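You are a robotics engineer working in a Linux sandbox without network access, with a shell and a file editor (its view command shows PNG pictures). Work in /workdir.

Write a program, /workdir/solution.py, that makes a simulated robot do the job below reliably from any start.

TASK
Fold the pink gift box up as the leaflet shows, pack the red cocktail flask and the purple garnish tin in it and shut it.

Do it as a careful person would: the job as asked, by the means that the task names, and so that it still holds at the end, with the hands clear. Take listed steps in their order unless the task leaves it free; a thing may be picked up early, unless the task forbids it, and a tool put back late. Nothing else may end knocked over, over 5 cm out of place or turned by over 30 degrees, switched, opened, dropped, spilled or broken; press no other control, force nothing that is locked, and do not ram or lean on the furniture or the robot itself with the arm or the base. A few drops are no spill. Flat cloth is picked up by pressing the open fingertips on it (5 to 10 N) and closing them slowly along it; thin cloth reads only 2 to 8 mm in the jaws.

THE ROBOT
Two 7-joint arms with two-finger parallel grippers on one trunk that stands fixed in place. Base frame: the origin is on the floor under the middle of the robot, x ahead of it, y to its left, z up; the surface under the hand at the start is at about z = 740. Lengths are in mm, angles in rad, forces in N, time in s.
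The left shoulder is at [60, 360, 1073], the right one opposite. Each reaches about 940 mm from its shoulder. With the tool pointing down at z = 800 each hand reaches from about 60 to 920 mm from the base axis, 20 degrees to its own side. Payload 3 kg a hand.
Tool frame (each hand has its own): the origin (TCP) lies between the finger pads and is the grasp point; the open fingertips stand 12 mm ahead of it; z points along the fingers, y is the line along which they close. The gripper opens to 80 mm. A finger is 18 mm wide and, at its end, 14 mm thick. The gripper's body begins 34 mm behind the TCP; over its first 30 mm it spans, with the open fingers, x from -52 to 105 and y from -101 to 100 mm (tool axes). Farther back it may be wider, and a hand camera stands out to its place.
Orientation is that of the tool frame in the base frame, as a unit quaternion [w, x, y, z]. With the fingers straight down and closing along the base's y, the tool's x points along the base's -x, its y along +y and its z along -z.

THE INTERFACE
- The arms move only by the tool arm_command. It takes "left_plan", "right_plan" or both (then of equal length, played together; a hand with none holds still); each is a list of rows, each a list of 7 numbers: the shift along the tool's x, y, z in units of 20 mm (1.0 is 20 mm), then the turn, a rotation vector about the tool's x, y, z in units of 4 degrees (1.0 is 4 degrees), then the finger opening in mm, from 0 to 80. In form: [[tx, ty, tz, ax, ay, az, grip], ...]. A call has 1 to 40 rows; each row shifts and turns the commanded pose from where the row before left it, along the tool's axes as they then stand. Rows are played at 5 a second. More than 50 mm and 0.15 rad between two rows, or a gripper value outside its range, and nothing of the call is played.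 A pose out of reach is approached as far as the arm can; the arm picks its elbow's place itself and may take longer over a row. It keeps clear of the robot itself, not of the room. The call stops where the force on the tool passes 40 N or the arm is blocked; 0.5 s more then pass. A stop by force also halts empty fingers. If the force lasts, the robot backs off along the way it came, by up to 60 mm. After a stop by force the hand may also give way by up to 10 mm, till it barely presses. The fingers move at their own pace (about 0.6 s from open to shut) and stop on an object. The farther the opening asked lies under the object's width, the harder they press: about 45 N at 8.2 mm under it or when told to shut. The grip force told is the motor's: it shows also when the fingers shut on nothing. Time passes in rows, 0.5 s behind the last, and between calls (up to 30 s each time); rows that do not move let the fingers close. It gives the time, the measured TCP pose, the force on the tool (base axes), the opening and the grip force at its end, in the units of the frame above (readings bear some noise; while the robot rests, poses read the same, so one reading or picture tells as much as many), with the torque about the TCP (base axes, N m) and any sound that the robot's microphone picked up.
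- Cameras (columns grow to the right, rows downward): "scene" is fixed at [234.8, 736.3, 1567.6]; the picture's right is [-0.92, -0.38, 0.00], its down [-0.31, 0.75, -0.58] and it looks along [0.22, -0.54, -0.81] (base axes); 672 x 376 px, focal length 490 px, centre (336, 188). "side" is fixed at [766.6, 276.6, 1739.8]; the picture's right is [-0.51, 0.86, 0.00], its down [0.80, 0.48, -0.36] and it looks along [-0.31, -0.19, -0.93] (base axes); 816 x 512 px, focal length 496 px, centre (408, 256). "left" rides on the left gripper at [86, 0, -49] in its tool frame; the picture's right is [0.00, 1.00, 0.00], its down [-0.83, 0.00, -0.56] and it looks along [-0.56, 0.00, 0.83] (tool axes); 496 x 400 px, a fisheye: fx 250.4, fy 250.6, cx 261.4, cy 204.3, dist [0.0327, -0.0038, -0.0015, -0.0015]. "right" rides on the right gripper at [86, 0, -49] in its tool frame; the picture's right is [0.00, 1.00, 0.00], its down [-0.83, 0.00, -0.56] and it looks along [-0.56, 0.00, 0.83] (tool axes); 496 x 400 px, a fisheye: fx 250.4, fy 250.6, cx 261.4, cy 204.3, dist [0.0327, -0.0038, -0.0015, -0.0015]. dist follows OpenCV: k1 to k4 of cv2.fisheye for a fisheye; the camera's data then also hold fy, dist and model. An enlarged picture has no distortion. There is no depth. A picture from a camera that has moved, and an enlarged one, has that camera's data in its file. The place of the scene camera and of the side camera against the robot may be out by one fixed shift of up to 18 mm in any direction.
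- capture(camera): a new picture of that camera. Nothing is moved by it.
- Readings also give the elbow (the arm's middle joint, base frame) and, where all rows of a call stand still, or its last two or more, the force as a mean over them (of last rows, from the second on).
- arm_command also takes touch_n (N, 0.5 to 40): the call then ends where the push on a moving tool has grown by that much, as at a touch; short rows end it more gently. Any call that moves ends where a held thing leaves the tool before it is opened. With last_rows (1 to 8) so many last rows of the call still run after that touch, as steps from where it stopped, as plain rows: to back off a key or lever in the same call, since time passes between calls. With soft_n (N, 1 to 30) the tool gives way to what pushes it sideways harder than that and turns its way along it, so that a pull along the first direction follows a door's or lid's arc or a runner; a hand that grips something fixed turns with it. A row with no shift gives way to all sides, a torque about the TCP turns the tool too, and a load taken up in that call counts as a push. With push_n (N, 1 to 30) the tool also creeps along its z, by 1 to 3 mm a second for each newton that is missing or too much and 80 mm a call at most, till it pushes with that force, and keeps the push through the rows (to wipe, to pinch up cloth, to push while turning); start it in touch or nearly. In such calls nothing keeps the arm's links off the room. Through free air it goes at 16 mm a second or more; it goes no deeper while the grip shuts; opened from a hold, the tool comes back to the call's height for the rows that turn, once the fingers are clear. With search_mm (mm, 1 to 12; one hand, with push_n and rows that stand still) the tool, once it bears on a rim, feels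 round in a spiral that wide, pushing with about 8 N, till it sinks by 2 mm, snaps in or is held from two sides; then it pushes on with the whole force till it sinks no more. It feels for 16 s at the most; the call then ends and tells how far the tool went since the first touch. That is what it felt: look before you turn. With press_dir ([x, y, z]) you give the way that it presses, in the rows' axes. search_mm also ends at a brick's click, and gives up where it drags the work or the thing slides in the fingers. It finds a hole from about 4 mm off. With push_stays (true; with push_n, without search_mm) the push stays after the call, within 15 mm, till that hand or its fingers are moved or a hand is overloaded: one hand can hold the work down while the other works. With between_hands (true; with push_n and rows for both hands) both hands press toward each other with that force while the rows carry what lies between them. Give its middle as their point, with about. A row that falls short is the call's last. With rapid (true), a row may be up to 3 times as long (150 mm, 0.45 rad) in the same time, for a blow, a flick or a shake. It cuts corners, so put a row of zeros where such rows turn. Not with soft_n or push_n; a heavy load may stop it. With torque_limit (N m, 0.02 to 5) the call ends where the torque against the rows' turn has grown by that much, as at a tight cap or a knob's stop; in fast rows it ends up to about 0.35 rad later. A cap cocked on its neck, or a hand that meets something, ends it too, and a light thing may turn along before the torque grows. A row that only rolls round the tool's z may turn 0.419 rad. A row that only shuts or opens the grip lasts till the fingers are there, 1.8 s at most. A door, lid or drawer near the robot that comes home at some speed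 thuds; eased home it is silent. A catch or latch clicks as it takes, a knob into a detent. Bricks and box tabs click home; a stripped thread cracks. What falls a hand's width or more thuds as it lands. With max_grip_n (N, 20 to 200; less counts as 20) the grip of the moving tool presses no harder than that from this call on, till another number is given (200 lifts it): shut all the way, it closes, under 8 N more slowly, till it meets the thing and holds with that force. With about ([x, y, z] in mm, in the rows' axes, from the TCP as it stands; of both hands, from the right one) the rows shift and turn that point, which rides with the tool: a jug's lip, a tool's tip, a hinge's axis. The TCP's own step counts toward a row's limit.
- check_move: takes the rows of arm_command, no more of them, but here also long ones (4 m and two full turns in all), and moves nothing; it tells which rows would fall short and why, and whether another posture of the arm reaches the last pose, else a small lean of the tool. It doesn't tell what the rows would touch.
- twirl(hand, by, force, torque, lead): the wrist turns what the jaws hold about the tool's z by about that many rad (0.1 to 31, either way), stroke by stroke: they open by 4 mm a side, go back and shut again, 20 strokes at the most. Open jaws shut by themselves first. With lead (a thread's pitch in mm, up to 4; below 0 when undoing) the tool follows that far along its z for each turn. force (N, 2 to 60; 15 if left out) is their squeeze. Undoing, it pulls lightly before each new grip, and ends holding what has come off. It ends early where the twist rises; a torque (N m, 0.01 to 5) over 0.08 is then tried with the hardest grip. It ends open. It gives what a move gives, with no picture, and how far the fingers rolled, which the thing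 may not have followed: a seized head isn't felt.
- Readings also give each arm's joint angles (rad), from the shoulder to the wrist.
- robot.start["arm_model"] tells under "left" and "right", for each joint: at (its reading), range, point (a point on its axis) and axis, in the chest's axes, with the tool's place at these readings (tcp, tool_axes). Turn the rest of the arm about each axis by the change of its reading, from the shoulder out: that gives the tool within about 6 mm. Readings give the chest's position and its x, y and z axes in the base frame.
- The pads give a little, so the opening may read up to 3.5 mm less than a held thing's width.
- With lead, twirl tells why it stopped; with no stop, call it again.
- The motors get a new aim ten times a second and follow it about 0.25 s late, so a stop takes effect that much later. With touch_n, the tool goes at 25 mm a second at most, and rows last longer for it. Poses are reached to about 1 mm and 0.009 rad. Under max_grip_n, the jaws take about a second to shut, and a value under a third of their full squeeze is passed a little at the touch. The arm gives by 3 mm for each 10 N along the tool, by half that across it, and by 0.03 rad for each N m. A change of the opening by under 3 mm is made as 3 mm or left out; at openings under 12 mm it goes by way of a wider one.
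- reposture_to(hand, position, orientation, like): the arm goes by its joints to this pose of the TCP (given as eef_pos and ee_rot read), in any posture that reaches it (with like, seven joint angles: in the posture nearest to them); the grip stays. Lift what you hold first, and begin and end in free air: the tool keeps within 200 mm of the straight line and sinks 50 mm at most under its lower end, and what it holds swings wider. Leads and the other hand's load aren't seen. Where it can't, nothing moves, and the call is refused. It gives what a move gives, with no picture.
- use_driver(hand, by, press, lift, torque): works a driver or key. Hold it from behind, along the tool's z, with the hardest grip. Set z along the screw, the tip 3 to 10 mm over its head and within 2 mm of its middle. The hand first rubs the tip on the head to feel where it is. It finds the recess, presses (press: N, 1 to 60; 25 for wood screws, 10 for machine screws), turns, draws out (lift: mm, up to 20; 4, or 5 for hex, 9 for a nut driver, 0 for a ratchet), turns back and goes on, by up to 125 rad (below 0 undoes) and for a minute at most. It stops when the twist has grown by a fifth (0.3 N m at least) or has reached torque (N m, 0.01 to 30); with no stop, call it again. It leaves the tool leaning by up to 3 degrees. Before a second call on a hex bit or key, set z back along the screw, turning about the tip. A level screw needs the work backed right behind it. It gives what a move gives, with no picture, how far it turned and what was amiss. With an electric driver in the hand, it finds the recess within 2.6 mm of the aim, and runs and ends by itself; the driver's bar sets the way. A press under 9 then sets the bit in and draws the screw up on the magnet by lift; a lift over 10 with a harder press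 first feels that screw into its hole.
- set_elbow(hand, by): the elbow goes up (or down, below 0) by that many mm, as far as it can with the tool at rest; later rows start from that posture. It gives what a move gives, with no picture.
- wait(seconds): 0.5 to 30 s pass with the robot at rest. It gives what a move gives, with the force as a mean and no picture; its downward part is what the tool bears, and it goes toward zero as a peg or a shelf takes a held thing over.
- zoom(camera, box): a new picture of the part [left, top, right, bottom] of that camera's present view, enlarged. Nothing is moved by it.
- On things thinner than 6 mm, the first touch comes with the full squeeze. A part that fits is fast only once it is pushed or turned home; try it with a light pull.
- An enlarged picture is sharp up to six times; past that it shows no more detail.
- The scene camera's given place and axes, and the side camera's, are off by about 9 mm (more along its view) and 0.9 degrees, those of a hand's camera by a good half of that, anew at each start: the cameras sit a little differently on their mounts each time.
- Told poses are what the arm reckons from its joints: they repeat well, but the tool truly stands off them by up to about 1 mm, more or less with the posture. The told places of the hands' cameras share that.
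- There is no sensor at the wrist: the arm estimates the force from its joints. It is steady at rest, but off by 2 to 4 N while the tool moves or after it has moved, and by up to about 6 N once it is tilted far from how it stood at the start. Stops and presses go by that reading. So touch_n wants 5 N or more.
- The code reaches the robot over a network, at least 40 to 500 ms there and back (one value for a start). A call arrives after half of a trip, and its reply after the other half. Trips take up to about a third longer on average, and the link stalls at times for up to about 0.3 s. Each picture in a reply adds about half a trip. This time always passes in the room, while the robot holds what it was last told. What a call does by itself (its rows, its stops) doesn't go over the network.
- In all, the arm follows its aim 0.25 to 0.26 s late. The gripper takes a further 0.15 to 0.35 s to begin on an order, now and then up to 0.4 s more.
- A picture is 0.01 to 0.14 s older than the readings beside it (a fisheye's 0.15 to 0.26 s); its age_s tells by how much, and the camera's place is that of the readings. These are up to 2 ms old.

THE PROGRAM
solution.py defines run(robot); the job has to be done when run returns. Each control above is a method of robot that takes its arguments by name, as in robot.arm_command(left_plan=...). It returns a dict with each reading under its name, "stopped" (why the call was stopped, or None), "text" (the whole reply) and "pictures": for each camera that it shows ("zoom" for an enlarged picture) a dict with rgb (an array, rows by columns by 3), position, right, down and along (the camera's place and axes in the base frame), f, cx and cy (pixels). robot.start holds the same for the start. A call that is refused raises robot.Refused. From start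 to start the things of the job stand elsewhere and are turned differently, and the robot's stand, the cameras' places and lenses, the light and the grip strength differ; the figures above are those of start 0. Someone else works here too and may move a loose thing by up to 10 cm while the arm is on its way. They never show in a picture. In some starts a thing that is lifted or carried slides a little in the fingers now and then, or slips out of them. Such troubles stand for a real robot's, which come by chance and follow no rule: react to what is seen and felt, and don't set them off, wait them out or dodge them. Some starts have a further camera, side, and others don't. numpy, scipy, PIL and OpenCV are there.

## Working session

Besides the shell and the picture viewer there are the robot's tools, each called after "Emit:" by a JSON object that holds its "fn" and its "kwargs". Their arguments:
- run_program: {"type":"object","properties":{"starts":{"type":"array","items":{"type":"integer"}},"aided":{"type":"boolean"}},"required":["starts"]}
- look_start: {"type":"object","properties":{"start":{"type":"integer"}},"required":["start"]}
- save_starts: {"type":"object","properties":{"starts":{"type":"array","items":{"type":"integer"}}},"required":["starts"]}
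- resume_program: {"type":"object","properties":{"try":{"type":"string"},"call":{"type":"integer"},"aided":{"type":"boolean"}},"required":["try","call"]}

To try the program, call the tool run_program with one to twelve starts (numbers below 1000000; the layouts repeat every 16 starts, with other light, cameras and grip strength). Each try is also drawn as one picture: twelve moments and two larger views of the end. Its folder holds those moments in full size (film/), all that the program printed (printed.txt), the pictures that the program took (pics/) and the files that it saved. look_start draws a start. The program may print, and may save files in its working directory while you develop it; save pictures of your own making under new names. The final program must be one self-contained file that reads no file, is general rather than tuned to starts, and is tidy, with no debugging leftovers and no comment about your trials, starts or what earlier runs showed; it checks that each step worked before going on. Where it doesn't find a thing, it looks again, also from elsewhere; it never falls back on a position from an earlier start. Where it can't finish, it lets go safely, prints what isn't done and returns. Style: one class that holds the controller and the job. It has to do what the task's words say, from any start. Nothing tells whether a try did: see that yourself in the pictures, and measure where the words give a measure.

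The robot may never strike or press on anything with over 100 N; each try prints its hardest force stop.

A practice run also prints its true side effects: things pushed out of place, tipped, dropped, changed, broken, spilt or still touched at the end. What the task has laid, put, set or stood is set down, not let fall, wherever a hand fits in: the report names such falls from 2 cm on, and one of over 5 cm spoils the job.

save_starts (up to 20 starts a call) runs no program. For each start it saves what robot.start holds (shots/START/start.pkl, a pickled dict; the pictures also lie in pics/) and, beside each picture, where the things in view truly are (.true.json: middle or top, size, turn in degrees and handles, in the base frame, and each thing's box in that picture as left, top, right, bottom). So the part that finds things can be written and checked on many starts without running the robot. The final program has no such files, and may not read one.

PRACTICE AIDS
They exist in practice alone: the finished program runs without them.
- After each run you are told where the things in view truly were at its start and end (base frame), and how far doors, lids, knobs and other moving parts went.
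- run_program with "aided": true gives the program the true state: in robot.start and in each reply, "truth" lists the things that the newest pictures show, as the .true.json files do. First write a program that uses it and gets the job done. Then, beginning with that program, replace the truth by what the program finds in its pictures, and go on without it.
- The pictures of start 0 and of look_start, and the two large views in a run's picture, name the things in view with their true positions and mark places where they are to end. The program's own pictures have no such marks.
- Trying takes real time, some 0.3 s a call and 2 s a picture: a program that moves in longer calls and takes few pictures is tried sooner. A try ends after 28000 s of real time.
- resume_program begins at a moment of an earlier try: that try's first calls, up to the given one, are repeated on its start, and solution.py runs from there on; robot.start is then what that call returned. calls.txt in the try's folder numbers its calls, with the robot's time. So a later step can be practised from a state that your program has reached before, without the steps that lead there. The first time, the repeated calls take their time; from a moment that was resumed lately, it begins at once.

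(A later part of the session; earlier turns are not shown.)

```bash
cd /workdir && wc -l src/*.py solution.py dev/*.py && ls runs | tail -20
```

```text
    22 src/a2_init.py
   142 src/a_head.py
    41 src/b2_things.py
   222 src/b_see.py
   284 src/c_move.py
   423 src/d_hold.py
   321 src/e_job.py
  1455 solution.py
    63 dev/arm.py
    83 dev/devlog.py
    23 dev/e1.py
    23 dev/e10.py
    16 dev/e11.py
    25 dev/e12.py
    18 dev/e13.py
    16 dev/e14.py
    10 dev/e15.py
     7 dev/e16.py
     6 dev/e17.py
    11 dev/e18.py
    14 dev/e19.py
    24 dev/e2.py
    10 dev/e20.py
    12 dev/e21.py
    51 dev/e3.py
    39 dev/e4.py
    29 dev/e5.py
    11 dev/e6.py
    11 dev/e7.py
    31 dev/e8.py
    23 dev/e9.py
    20 dev/geo.py
    94 dev/lib.py
    28 dev/mock.py
    39 dev/mock2.py
    97 dev/mock3.py
    21 dev/mont.py
    38 dev/p1.py
    55 dev/p2.py
    70 dev/p3.py
    35 dev/p4.py
    86 dev/p5.py
    61 dev/p6.py
    30 dev/p7.py
    76 dev/p8.py
    20 dev/rect.py
    12 dev/t1.py
    17 dev/t2.py
    10 dev/t3.py
    22 dev/t4.py
    16 dev/t5.py
    24 dev/t6.py
    17 dev/top.py
    26 dev/vt.py
    37 dev/x1.py
  4417 total
034_start10
035_start10
036_start10
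037_start10
038_start10
039_start10
040_start10
041_start16
041_start17
041_start19
041_start23
041_start24
041_start29
041_start30
041_start31
042_start0
042_start10
042_start3
042_start4
043_start0
```

```bash
cd /workdir && cat src/a_head.py src/a2_init.py src/c_move.py
```

```text
"""Fold the pink gift box, pack the flask and the tin, and shut the lid.

Box axes: u runs from the lid end to the front, v across it, z up; the origin
is the middle of the base, on the table. Lengths are in mm, angles in degrees.
"""
from contextlib import suppress

import cv2
import numpy as np
from scipy.spatial.distance import cdist
from scipy.spatial.transform import Rotation

TABLE = 740.0
UP = np.array([0.0, 0.0, 1.0])
DOWN = np.diag([-1.0, 1.0, -1.0])   # fingers down, camera toward the robot
HANDS = ('left', 'right')
OTHER = {'left': 'right', 'right': 'left'}
SHOULDER = {'left': np.array([60.0, 360.0]), 'right': np.array([60.0, -360.0])}
PARK = {'left': np.array([440.0, 400.0, 1040.0]), 'right': np.array([440.0, -170.0, 1040.0])}
REACH = 785.0                       # of an upright hand, level from its shoulder

TIP = 12.0                          # fingertips ahead of the TCP
PAD_HALF = 8.8                      # half the width of a fingertip
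PAD_THICK = 14.3
CARD_HALF = 1.4                     # half the thickness of the card
CREASE_Z = 1.5                      # creases above the table

WALL = 53.0                         # from the foot crease to the top of a wall
SIDE_V, EAR_U, END_U = 76.5, 78.2, 81.5
LID, WING_V, WING, FLAP = 153.0, 72.3, 44.0, 43.8
FLAP_U = -END_U - WALL - LID
POSE = ('x', 'y', 'yaw')
MOUNT = {(hand, k): 6.0 if k < 3 else 0.6 for hand in HANDS for k in range(6)}   # how far a camera may be out

THINGS = {'flask': (52.0, 90.0), 'tin': (52.0, 52.0)}   # width and length of the body
THING_HEIGHT = 18.0
LEANS = (0, 15, 25, 35, 45)         # a hand that leans reaches farther
CAP = 19.0                          # of the flask, beyond its body

AREA = ((200.0, 1100.0), (-700.0, 850.0))   # where things are looked for
CELL, FINE_CELL = 5.0, 2.0
MAP_ORIGIN = np.array([340.0, 140.0])       # the base's middle in the map of panels
EDGE_NOISE = 2.0                            # pixels


def rot(axis, degrees):
    """Rotation matrix about an axis."""
    axis = np.asarray(axis, float)
    return cv2.Rodrigues(axis * (np.radians(degrees) / np.linalg.norm(axis)))[0]


def unit(degrees):
    """Unit vector in a plane."""
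    return np.array([np.cos(np.radians(degrees)), np.sin(np.radians(degrees))])


def upright(heading):
    """Turn of a tool that points down with its camera toward a heading."""
    return rot(UP, heading + 180) @ DOWN


def ramp(value, low, high):
    """0 at low, 1 at high and level beyond them."""
    return np.clip((value - low) / (high - low), 0, 1)


def part(kind, sign):
    """Name of the panel of a pair that lies on the given side of v."""
    return kind + ('+' if sign > 0 else '-')


def blank_panels():
    """The flat blank: name -> (parent, point on the crease, way out, outline).

    The side of an outline that closes it, last corner to first, is its crease.
    """
    def both(half):
        return half + [(u, -v) for u, v in half[::-1]]

    panels = {
        'base': (None, None, None, both([(-81.5, 76.5), (81.5, 76.5)])),
        'front': ('base', (81.5, 0), (1, 0), both([(81.5, 77.8), (134.5, 77.8)])),
        'rim': ('front', (134.5, 0), (1, 0), both([(134.5, 75.0), (141.3, 75.0)])),
        'inner': ('rim', (141.3, 0), (1, 0), both(
            [(141.3, 73.8), (191.4, 70.8), (191.4, 59), (194.4, 57), (194.4, 26), (191.4, 24)])),
        'back': ('base', (-81.5, 0), (-1, 0), both([(-81.5, 76.3), (-134.5, 76.3)])),
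        'lid': ('back', (-134.5, 0), (-1, 0), both([(-134.5, 73.0), (-288.3, 73.0)])),
        'flap': ('lid', (-288.0, 0), (-1, 0), both([(-288.3, 67), (-332.1, 55.3)])),
    }
    side = [(-78.2, 76.5), (-78.2, 129.3), (78.2, 129.3), (78.2, 76.5)]
    wing = [(-141.8, 72.3), (-143.8, 81), (-150.2, 90), (-160.3, 99), (-174, 108),
            (-190, 116.3), (-263.8, 116.3), (-281, 72.3)]
    for sv in (1, -1):
        panels[part('side', sv)] = ('base', (0, sv * SIDE_V), (0, sv), [(u, sv * v) for u, v in side])
        panels[part('wing', sv)] = ('lid', (0, sv * WING_V), (0, sv), [(u, sv * v) for u, v in wing])
        for su, kind, end in ((1, 'front ear', 137.3), (-1, 'back ear', 139.0)):
            ear = [(78.2, 79.5), (end, 79.5), (end, 117.3), (end - 19.8, 127.5), (78.2, 127.5)]
            panels[part(kind, sv)] = (part('side', sv), (su * EAR_U, 0), (su, 0),
                                      [(su * u, sv * v) for u, v in ear])
    return panels


def outline_samples(panels, spacing=7.0):
    """Points along all outlines, with their tangents and outward normals.

    'kind' is 0 at a corner, 1 on a crease, 2 on a cut edge and 3 in a tab slot.
    """
    rows = []
    for index, (parent, _, _, outline) in enumerate(panels.values()):
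        corners = np.array(outline, float)
        winding = np.sign(cv2.contourArea(corners.astype(np.float32), True))
        for k, start in enumerate(corners):
            step = corners[(k + 1) % len(corners)] - start
            length = np.linalg.norm(step)
            along = step / length
            out = winding * np.array([along[1], -along[0]])
            joined = any(p[0] == list(panels)[index] and out @ p[2] > 0.99 for p in panels.values())
            kind = 1 if joined or parent is None or k == len(corners) - 1 else 2
            count = int(round(length / spacing))
            rows.append([*start, *along, *out, index, 0])
            rows += [[*(start + step * (j + 0.5) / count), *along, *out, index, kind] for j in range(count)]
    rows += [[74.5, sv * v, 0, 1, 1, 0, 0, 3] for sv in (1, -1) for v in np.arange(28, 57, spacing)]
    rows = np.array(rows)

    def spatial(first):
        return np.column_stack([rows[:, first:first + 2], np.zeros(len(rows))])
    return {'at': spatial(0), 'along': spatial(2), 'out': spatial(4),
            'panel': rows[:, 6].astype(int), 'kind': rows[:, 7].astype(int)}


PANELS = blank_panels()
SAMPLES = outline_samples(PANELS)
RINGS = [np.flatnonzero((SAMPLES['panel'] == i) & (SAMPLES['kind'] < 3)) for i in range(len(PANELS))]


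def read(image, pixels):
    """Values of an image at sub-pixel places; zero outside of it."""
    grid = (np.asarray(pixels, np.float32) - 0.5).reshape(-1, pixels.shape[-2], 2)
    values = cv2.remap(image, grid[..., 0], grid[..., 1], cv2.INTER_LINEAR)
    return values.reshape(pixels.shape[:-1] + image.shape[2:])


class GiftBoxJob:
    """Sees with the two hand cameras, moves both arms and does the job step by step.

    One hand holds the card while the other folds a panel. Card springs back, so
    panels are bent past their place and held there for a while.
    """

    def __init__(self, robot):
        self.robot = robot
        self.reading = robot.start
        self.aim = {hand: self.pose(hand) for hand in HANDS}
        self.opening = {hand: float(np.clip(self.reading[hand + '_gripper_width'], 0, 80)) for hand in HANDS}
        self.holder = None          # the hand that holds the card
        self.clicks = self.tries = 0
        self.cast = {}              # the table's colour in each camera
        self.state = dict.fromkeys([*POSE, *PANELS, *MOUNT], 0.0)
        self.edge = self.table_end = self.station = None
        self.things = {}
        self.panel_map = np.zeros((280, 540), np.float32)
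        for index, panel in enumerate(PANELS.values()):
            cv2.fillPoly(self.panel_map, [np.rint(panel[3] + MAP_ORIGIN - 0.5).astype(np.int32)], index + 1)

    # ------------------------------------------------------------ arms

    def call(self, control, **arguments):
        """Use one of the robot's controls and keep its readings."""
        try:
            reply = getattr(self.robot, control)(**arguments)
        except self.robot.Refused as refusal:
            raise RuntimeError(f'the robot refused: {refusal}') from refusal
        if 'left_eef_pos' in reply:
            self.reading = reply
            self.clicks += sum(line.count('click') for line in reply['text'].splitlines() if line.startswith('heard'))
        return reply

    def pose(self, hand):
        """Measured place and turn of a tool."""
        w, x, y, z = self.reading[hand + '_ee_rot']
        return np.array(self.reading[hand + '_eef_pos'], float), Rotation.from_quat([x, y, z, w]).as_matrix()

    def force(self, hand):
        return np.array(self.reading.get(hand + '_mean force', self.reading[hand + '_ft_force']))

    def width(self, hand):
        return self.reading[hand + '_gripper_width']

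    def tip_height(self, hand):
        """How far the lowest edge of a hand's fingertips is above the table."""
        place, axes = self.pose(hand)
        reach = np.abs(axes[2, :2]) @ [PAD_HALF, (self.width(hand) + PAD_THICK) / 2]
        return place[2] + TIP * axes[2, 2] - reach - TABLE

    def rows(self, hand, way, step, turn):
        """Rows that take a hand along a way of (place, turn) or (place, turn, opening)."""
        (place, axes), opening, rows = self.aim[hand], self.opening[hand], []
        for goal, goal_axes, *change in way:
            opening = change[0] if change else opening
            spin = Rotation.from_matrix(axes.T @ goal_axes).as_rotvec()
            count = max(1, int(np.ceil(max(np.linalg.norm(goal - place) / step, np.linalg.norm(spin) / turn))))
            for _ in range(count):
                rows.append([*(axes.T @ (goal - place) / count / 20), *(np.degrees(spin) / count / 4), opening])
                axes = axes @ Rotation.from_rotvec(spin / count).as_matrix()
            place, axes = goal, goal_axes
        return [[float(value) for value in row] for row in rows], opening

    def play(self, ways, step=40.0, turn=0.14, rest=0, **options):
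        """Move hands along their ways together, then rest for some rows; raises if they are stopped."""
        plans = {}
        for hand, way in ways.items():
            plans[hand], self.opening[hand] = self.rows(hand, way, step, turn)
            self.aim[hand] = way[-1][:2] if way else self.aim[hand]
        length = max(map(len, plans.values())) + rest
        for hand, plan in plans.items():
            plan += [[0.0] * 6 + [float(self.opening[hand])]] * (length - len(plan))
        for first in range(0, length, 40):
            try:
                reply = self.call('arm_command', **options,
                                  **{hand + '_plan': plan[first:first + 40] for hand, plan in plans.items()})
                if reply['stopped'] or 'out of reach' in reply['text']:
                    raise RuntimeError(reply['stopped'] or 'a pose is out of reach')
            except RuntimeError:
                self.aim.update({hand: self.pose(hand) for hand in ways})
                raise

    def move(self, hand, way, **options):
        self.play({hand: way}, **options)

    def grip(self, hand, opening):
        """Open or shut the fingers; gives how far apart they end."""
        self.opening[hand] = opening
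        self.move(hand, [], rest=2)
        return self.width(hand)

    def dwell(self, seconds):
        self.call('wait', seconds=seconds)

    def feasible(self, *legs):
        """Whether the arms can follow these (hand, way) legs, one hand after the other."""
        for step, turn in ((50, 0.15), (100, 0.3), (250, 0.7), (1000, 1.5)):
            parts = [self.rows(hand, way, step, turn)[0] for hand, way in legs]
            if sum(map(len, parts)) <= 40:
                break
        plans = {hand + '_plan': [row if other == hand else [0.0] * 6 + [float(self.opening[hand])]
                                  for (other, _), rows in zip(legs, parts) for row in rows]
                 for hand, _ in legs}
        return not any('short' in key for key in self.call('check_move', **plans))

    @staticmethod
    def heading(hand, axes):
        """Where a hand's camera points round the vertical, counted within the range of its wrist."""
        low = -55 if hand == 'left' else 55
        return (np.degrees(np.arctan2(axes[1, 0] + axes[0, 1], axes[0, 0] - axes[1, 1])) - low) % 360 + low

    def routes(self, hand, goal, opening, lowest=130.0, margin=60.0):
        """Ways to a pose over the top of the box: straight, then by the hand's own side."""
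        top = max(TABLE + lowest, self.outline(self.state)[:, 2].max() + margin)
        own = self.axes[:, 0] * (1 if hand == 'left' else -1)

        def raised(pose, extra=0.0):
            return np.array([*pose[0][:2], max(pose[0][2], top + extra)]), pose[1]

        def aside(pose):
            return pose[0] + own * max(0, 200 - own @ (pose[0] - self.at(0, 0, 0))), pose[1]

        def across(start, end):
            first, last = self.heading(hand, start[1]), self.heading(hand, end[1])
            halfway = [((start[0] + end[0]) / 2, upright((first + last) / 2))] if abs(first - last) > 100 else []
            return [(*pose, opening) for pose in halfway + [end]]
        for extra in (0, 80):
            start, end = raised(self.aim[hand], extra), raised(goal, extra)
            yield [start, *across(start, end), goal]
            yield [start, aside(start), *across(aside(start), aside(end)), end, goal]

    def straighten(self, hand):
        """Bring an elbow, which wanders as the arm moves, back over the line from shoulder to wrist."""
        joints, place = np.array(self.reading[hand + '_joint angles']), self.pose(hand)[0]
        free = place[2] > TABLE + 90 and np.linalg.norm(place - self.pose(OTHER[hand])[0]) > 200
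        if free and abs(joints[2]) > 0.2:
            like = joints + joints[2] * np.array([np.cos(joints[1]), 0, -1, 0, 0, 0, 0])
            with suppress(RuntimeError):
                self.call('reposture_to', hand=hand, position=place.tolist(),
                          orientation=list(self.reading[hand + '_ee_rot']), like=like.tolist())
            self.aim[hand] = self.pose(hand)

    def travel(self, hand, goal, opening=80.0, **options):
        """Go to a pose in free air by the first route that is open."""
        self.straighten(hand)
        for way in self.routes(hand, goal, opening, **options):
            if self.feasible((hand, way)):
                self.move(hand, way, rest=2)
                self.aim[hand] = self.pose(hand)
                return
        raise RuntimeError(f'the {hand} hand finds no way')

    def rise(self, hand, height):
        """Take the load off a hand and lift it straight up."""
        place, axes = self.pose(hand)[0], self.aim[hand][1]
        self.move(hand, [(place, axes), (place + UP * height, axes)])

    def let_go(self, hand, opening=36.0, back=35.0, up=60.0):
        """Open the fingers, draw them back along themselves and lift the hand."""
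        self.move(hand, [(self.pose(hand)[0], self.aim[hand][1])])
        self.grip(hand, max(opening, self.opening[hand]))
        place, axes = self.aim[hand]
        place = place - axes[:, 2] * back
        self.move(hand, [(place, axes), (place + UP * up, axes)])

    def release(self):
        """The holding hand lets the card go."""
        hand, self.holder = self.holder, None
        if hand:
            if self.opening[hand] > 0:
                self.rise(hand, 90)
            else:
                self.let_go(hand)

    def park(self, *hands):
        """Take hands up to their places of rest, from where they see the table."""
        for hand in hands or sorted(HANDS, key=lambda name: -self.aim[name][0][2]):
            if np.linalg.norm(self.aim[hand][0] - PARK[hand]) > 20:
                self.travel(hand, (PARK[hand], DOWN))

    # ------------------------------------------------------------ poses at the box

    @property
    def facing(self):
        """1 while the front of the box points to the robot's left, else -1."""
        return 1 if unit(self.state['yaw'])[1] >= 0 else -1

    @property
    def axes(self):
        """The box's axes, turned so that u points to the robot's left and v toward it."""
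        return rot(UP, self.state['yaw'] + 90 * (1 - self.facing))

    def at(self, u, v, z):
        return np.array([self.state['x'], self.state['y'], TABLE]) + self.axes @ np.array([u, v, z], float)

    def side(self, sv):
        """Name of the near (1) or the far (-1) side wall."""
        return part('side', sv * self.facing)

    def tool(self, point, azimuth, lean_u=0.0, lean_v=0.0, spot=(0, 0, TIP)):
        """The pose that puts a spot of the tool on a point of the box.

        The camera points along the azimuth (0 is +u); the wrist leans toward +u and +v.
        """
        axes = self.axes @ rot((1, 0, 0), -lean_v) @ rot((0, 1, 0), lean_u) @ upright(azimuth)
        return self.at(*point) - axes @ np.array(spot, float), axes

    def on_tips(self, point, azimuth, lean):
        """The pose whose lowest edge of the fingertips is at a point."""
        slope = self.tool(point, azimuth, lean)[1][2, 0]
        return self.tool(point, azimuth, lean, spot=(-PAD_HALF * np.sign(round(slope, 2)), 0, TIP))

    def along_u(self, u, z, lean, offset):
        """The pose with the fingers closing along u and this offset from between their tips at (u, z)."""
        sign = np.sign(self.tool((0, 0, 0), 90, lean)[1][:, 1] @ self.axes[:, 0])
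        return self.tool((u, 0, z), 90, lean, spot=(0, sign * offset, TIP))

    def astride(self, u, azimuth, angle, radius, lean=0.0):
        """The pose astride the near side wall when that stands at an angle."""
        v, z = np.array([SIDE_V, CREASE_Z]) + radius * unit(angle)
        return self.tool((u, v, z), azimuth, lean, 90 - angle, (0, 0, 0))

    @staticmethod
    def swung(pose, centre, axis, degrees):
        """A pose turned about an axis through a centre."""
        turn = rot(axis, degrees)
        return centre + turn @ (pose[0] - centre), turn @ pose[1]

    # ------------------------------------------------------------ looking

    def capture(self, hand):
        return self.make_view(hand, self.call('capture', camera=hand)['pictures'][hand])

    def fit(self, views, state, panels=()):
        """Fit the box's pose and folds to views; gives the state, or None if they do not bear it out."""
        spread = {'x': 8.0, 'y': 8.0, 'yaw': 3.0}
        spread.update({name: 2.0 for name in PANELS if state[name] > 10})
        for last in (False, True):
            fitted = self.refine(views, state, spread, (14, 9, 5))[0]
            for name in panels:
                fitted = self.scan(views, fitted, name, 0, 111)
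            fitted, _, count, share = self.refine(views, fitted, {**spread, **dict.fromkeys(panels, 5.0)}, (5, 3, 3))
            if count >= 40 and share >= 0.7:
                return fitted
            if not last:
                state = self.slide(views, state)
        return None

    def observe(self, hand, *panels):
        """Measure the box, above all these panels, from where a hand is; gives how far it had moved."""
        state = self.fit([self.capture(hand)], self.state, panels)
        if state is None:
            raise RuntimeError('the box does not look as it should')
        moved = np.hypot(state['x'] - self.state['x'], state['y'] - self.state['y'])
        moved += 2 * abs(state['yaw'] - self.state['yaw'])
        self.state = state
        return moved

    def look(self, hand, *panels, end=False):
        """Take a hand to its own end of the box, clear of the other hand, and measure the box."""
        if hand == 'left':
            viewpoint = self.tool((210, 20, 140), 0)
        elif self.state['back'] > 8:
            viewpoint = self.tool((-200, 70, 260), 90)
        else:
            viewpoint = self.tool((-390, 40, 140), 135) if end else self.tool((-200, 20, 140), 180)
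        if np.linalg.norm(viewpoint[0] - self.aim[hand][0]) > 15:
            self.travel(hand, viewpoint)
        self.observe(hand, *panels)

    def approach(self, hand, goal, opening, *panels):
        """Travel to a pose over the box and make sure that the box is still there."""
        self.travel(hand, goal, opening)
        if self.observe(hand, *panels) > 25:
            raise RuntimeError('the box has been moved')

    def overviews(self):
        """Pairs of pictures of the table, from the places of rest and then from elsewhere."""
        self.park()
        for shift in ((0, 0, 0), (120, -120, 40), (60, 120, 40), (-70, 0, 80)):
            if any(shift):
                self.play({hand: [(PARK[hand] + shift, DOWN)] for hand in HANDS}, rest=2)
            yield [self.capture(hand) for hand in HANDS]

    def find_box(self, *panels):
        """Find the box again from above, wherever it is."""
        for views in self.overviews():
            state = self.fit(views, self.state, panels) or self.fit(views, self.search_table(views, self.state), panels)
            if state:
                self.state = state
                return
        raise RuntimeError('the box is not to be seen')

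    def find(self, name):
        """Find the flask or the tin, first from where the right hand is."""
        found = self.find_thing([self.capture('right')], name)
        if not found:
            found = next(filter(None, (self.find_thing(views, name) for views in self.overviews())), None)
        if not found:
            raise RuntimeError(f'the {name} is not to be seen')
        moved = np.linalg.norm(found[0] - self.things[name][0]) if name in self.things else np.inf
        self.things[name] = found
        return moved
```

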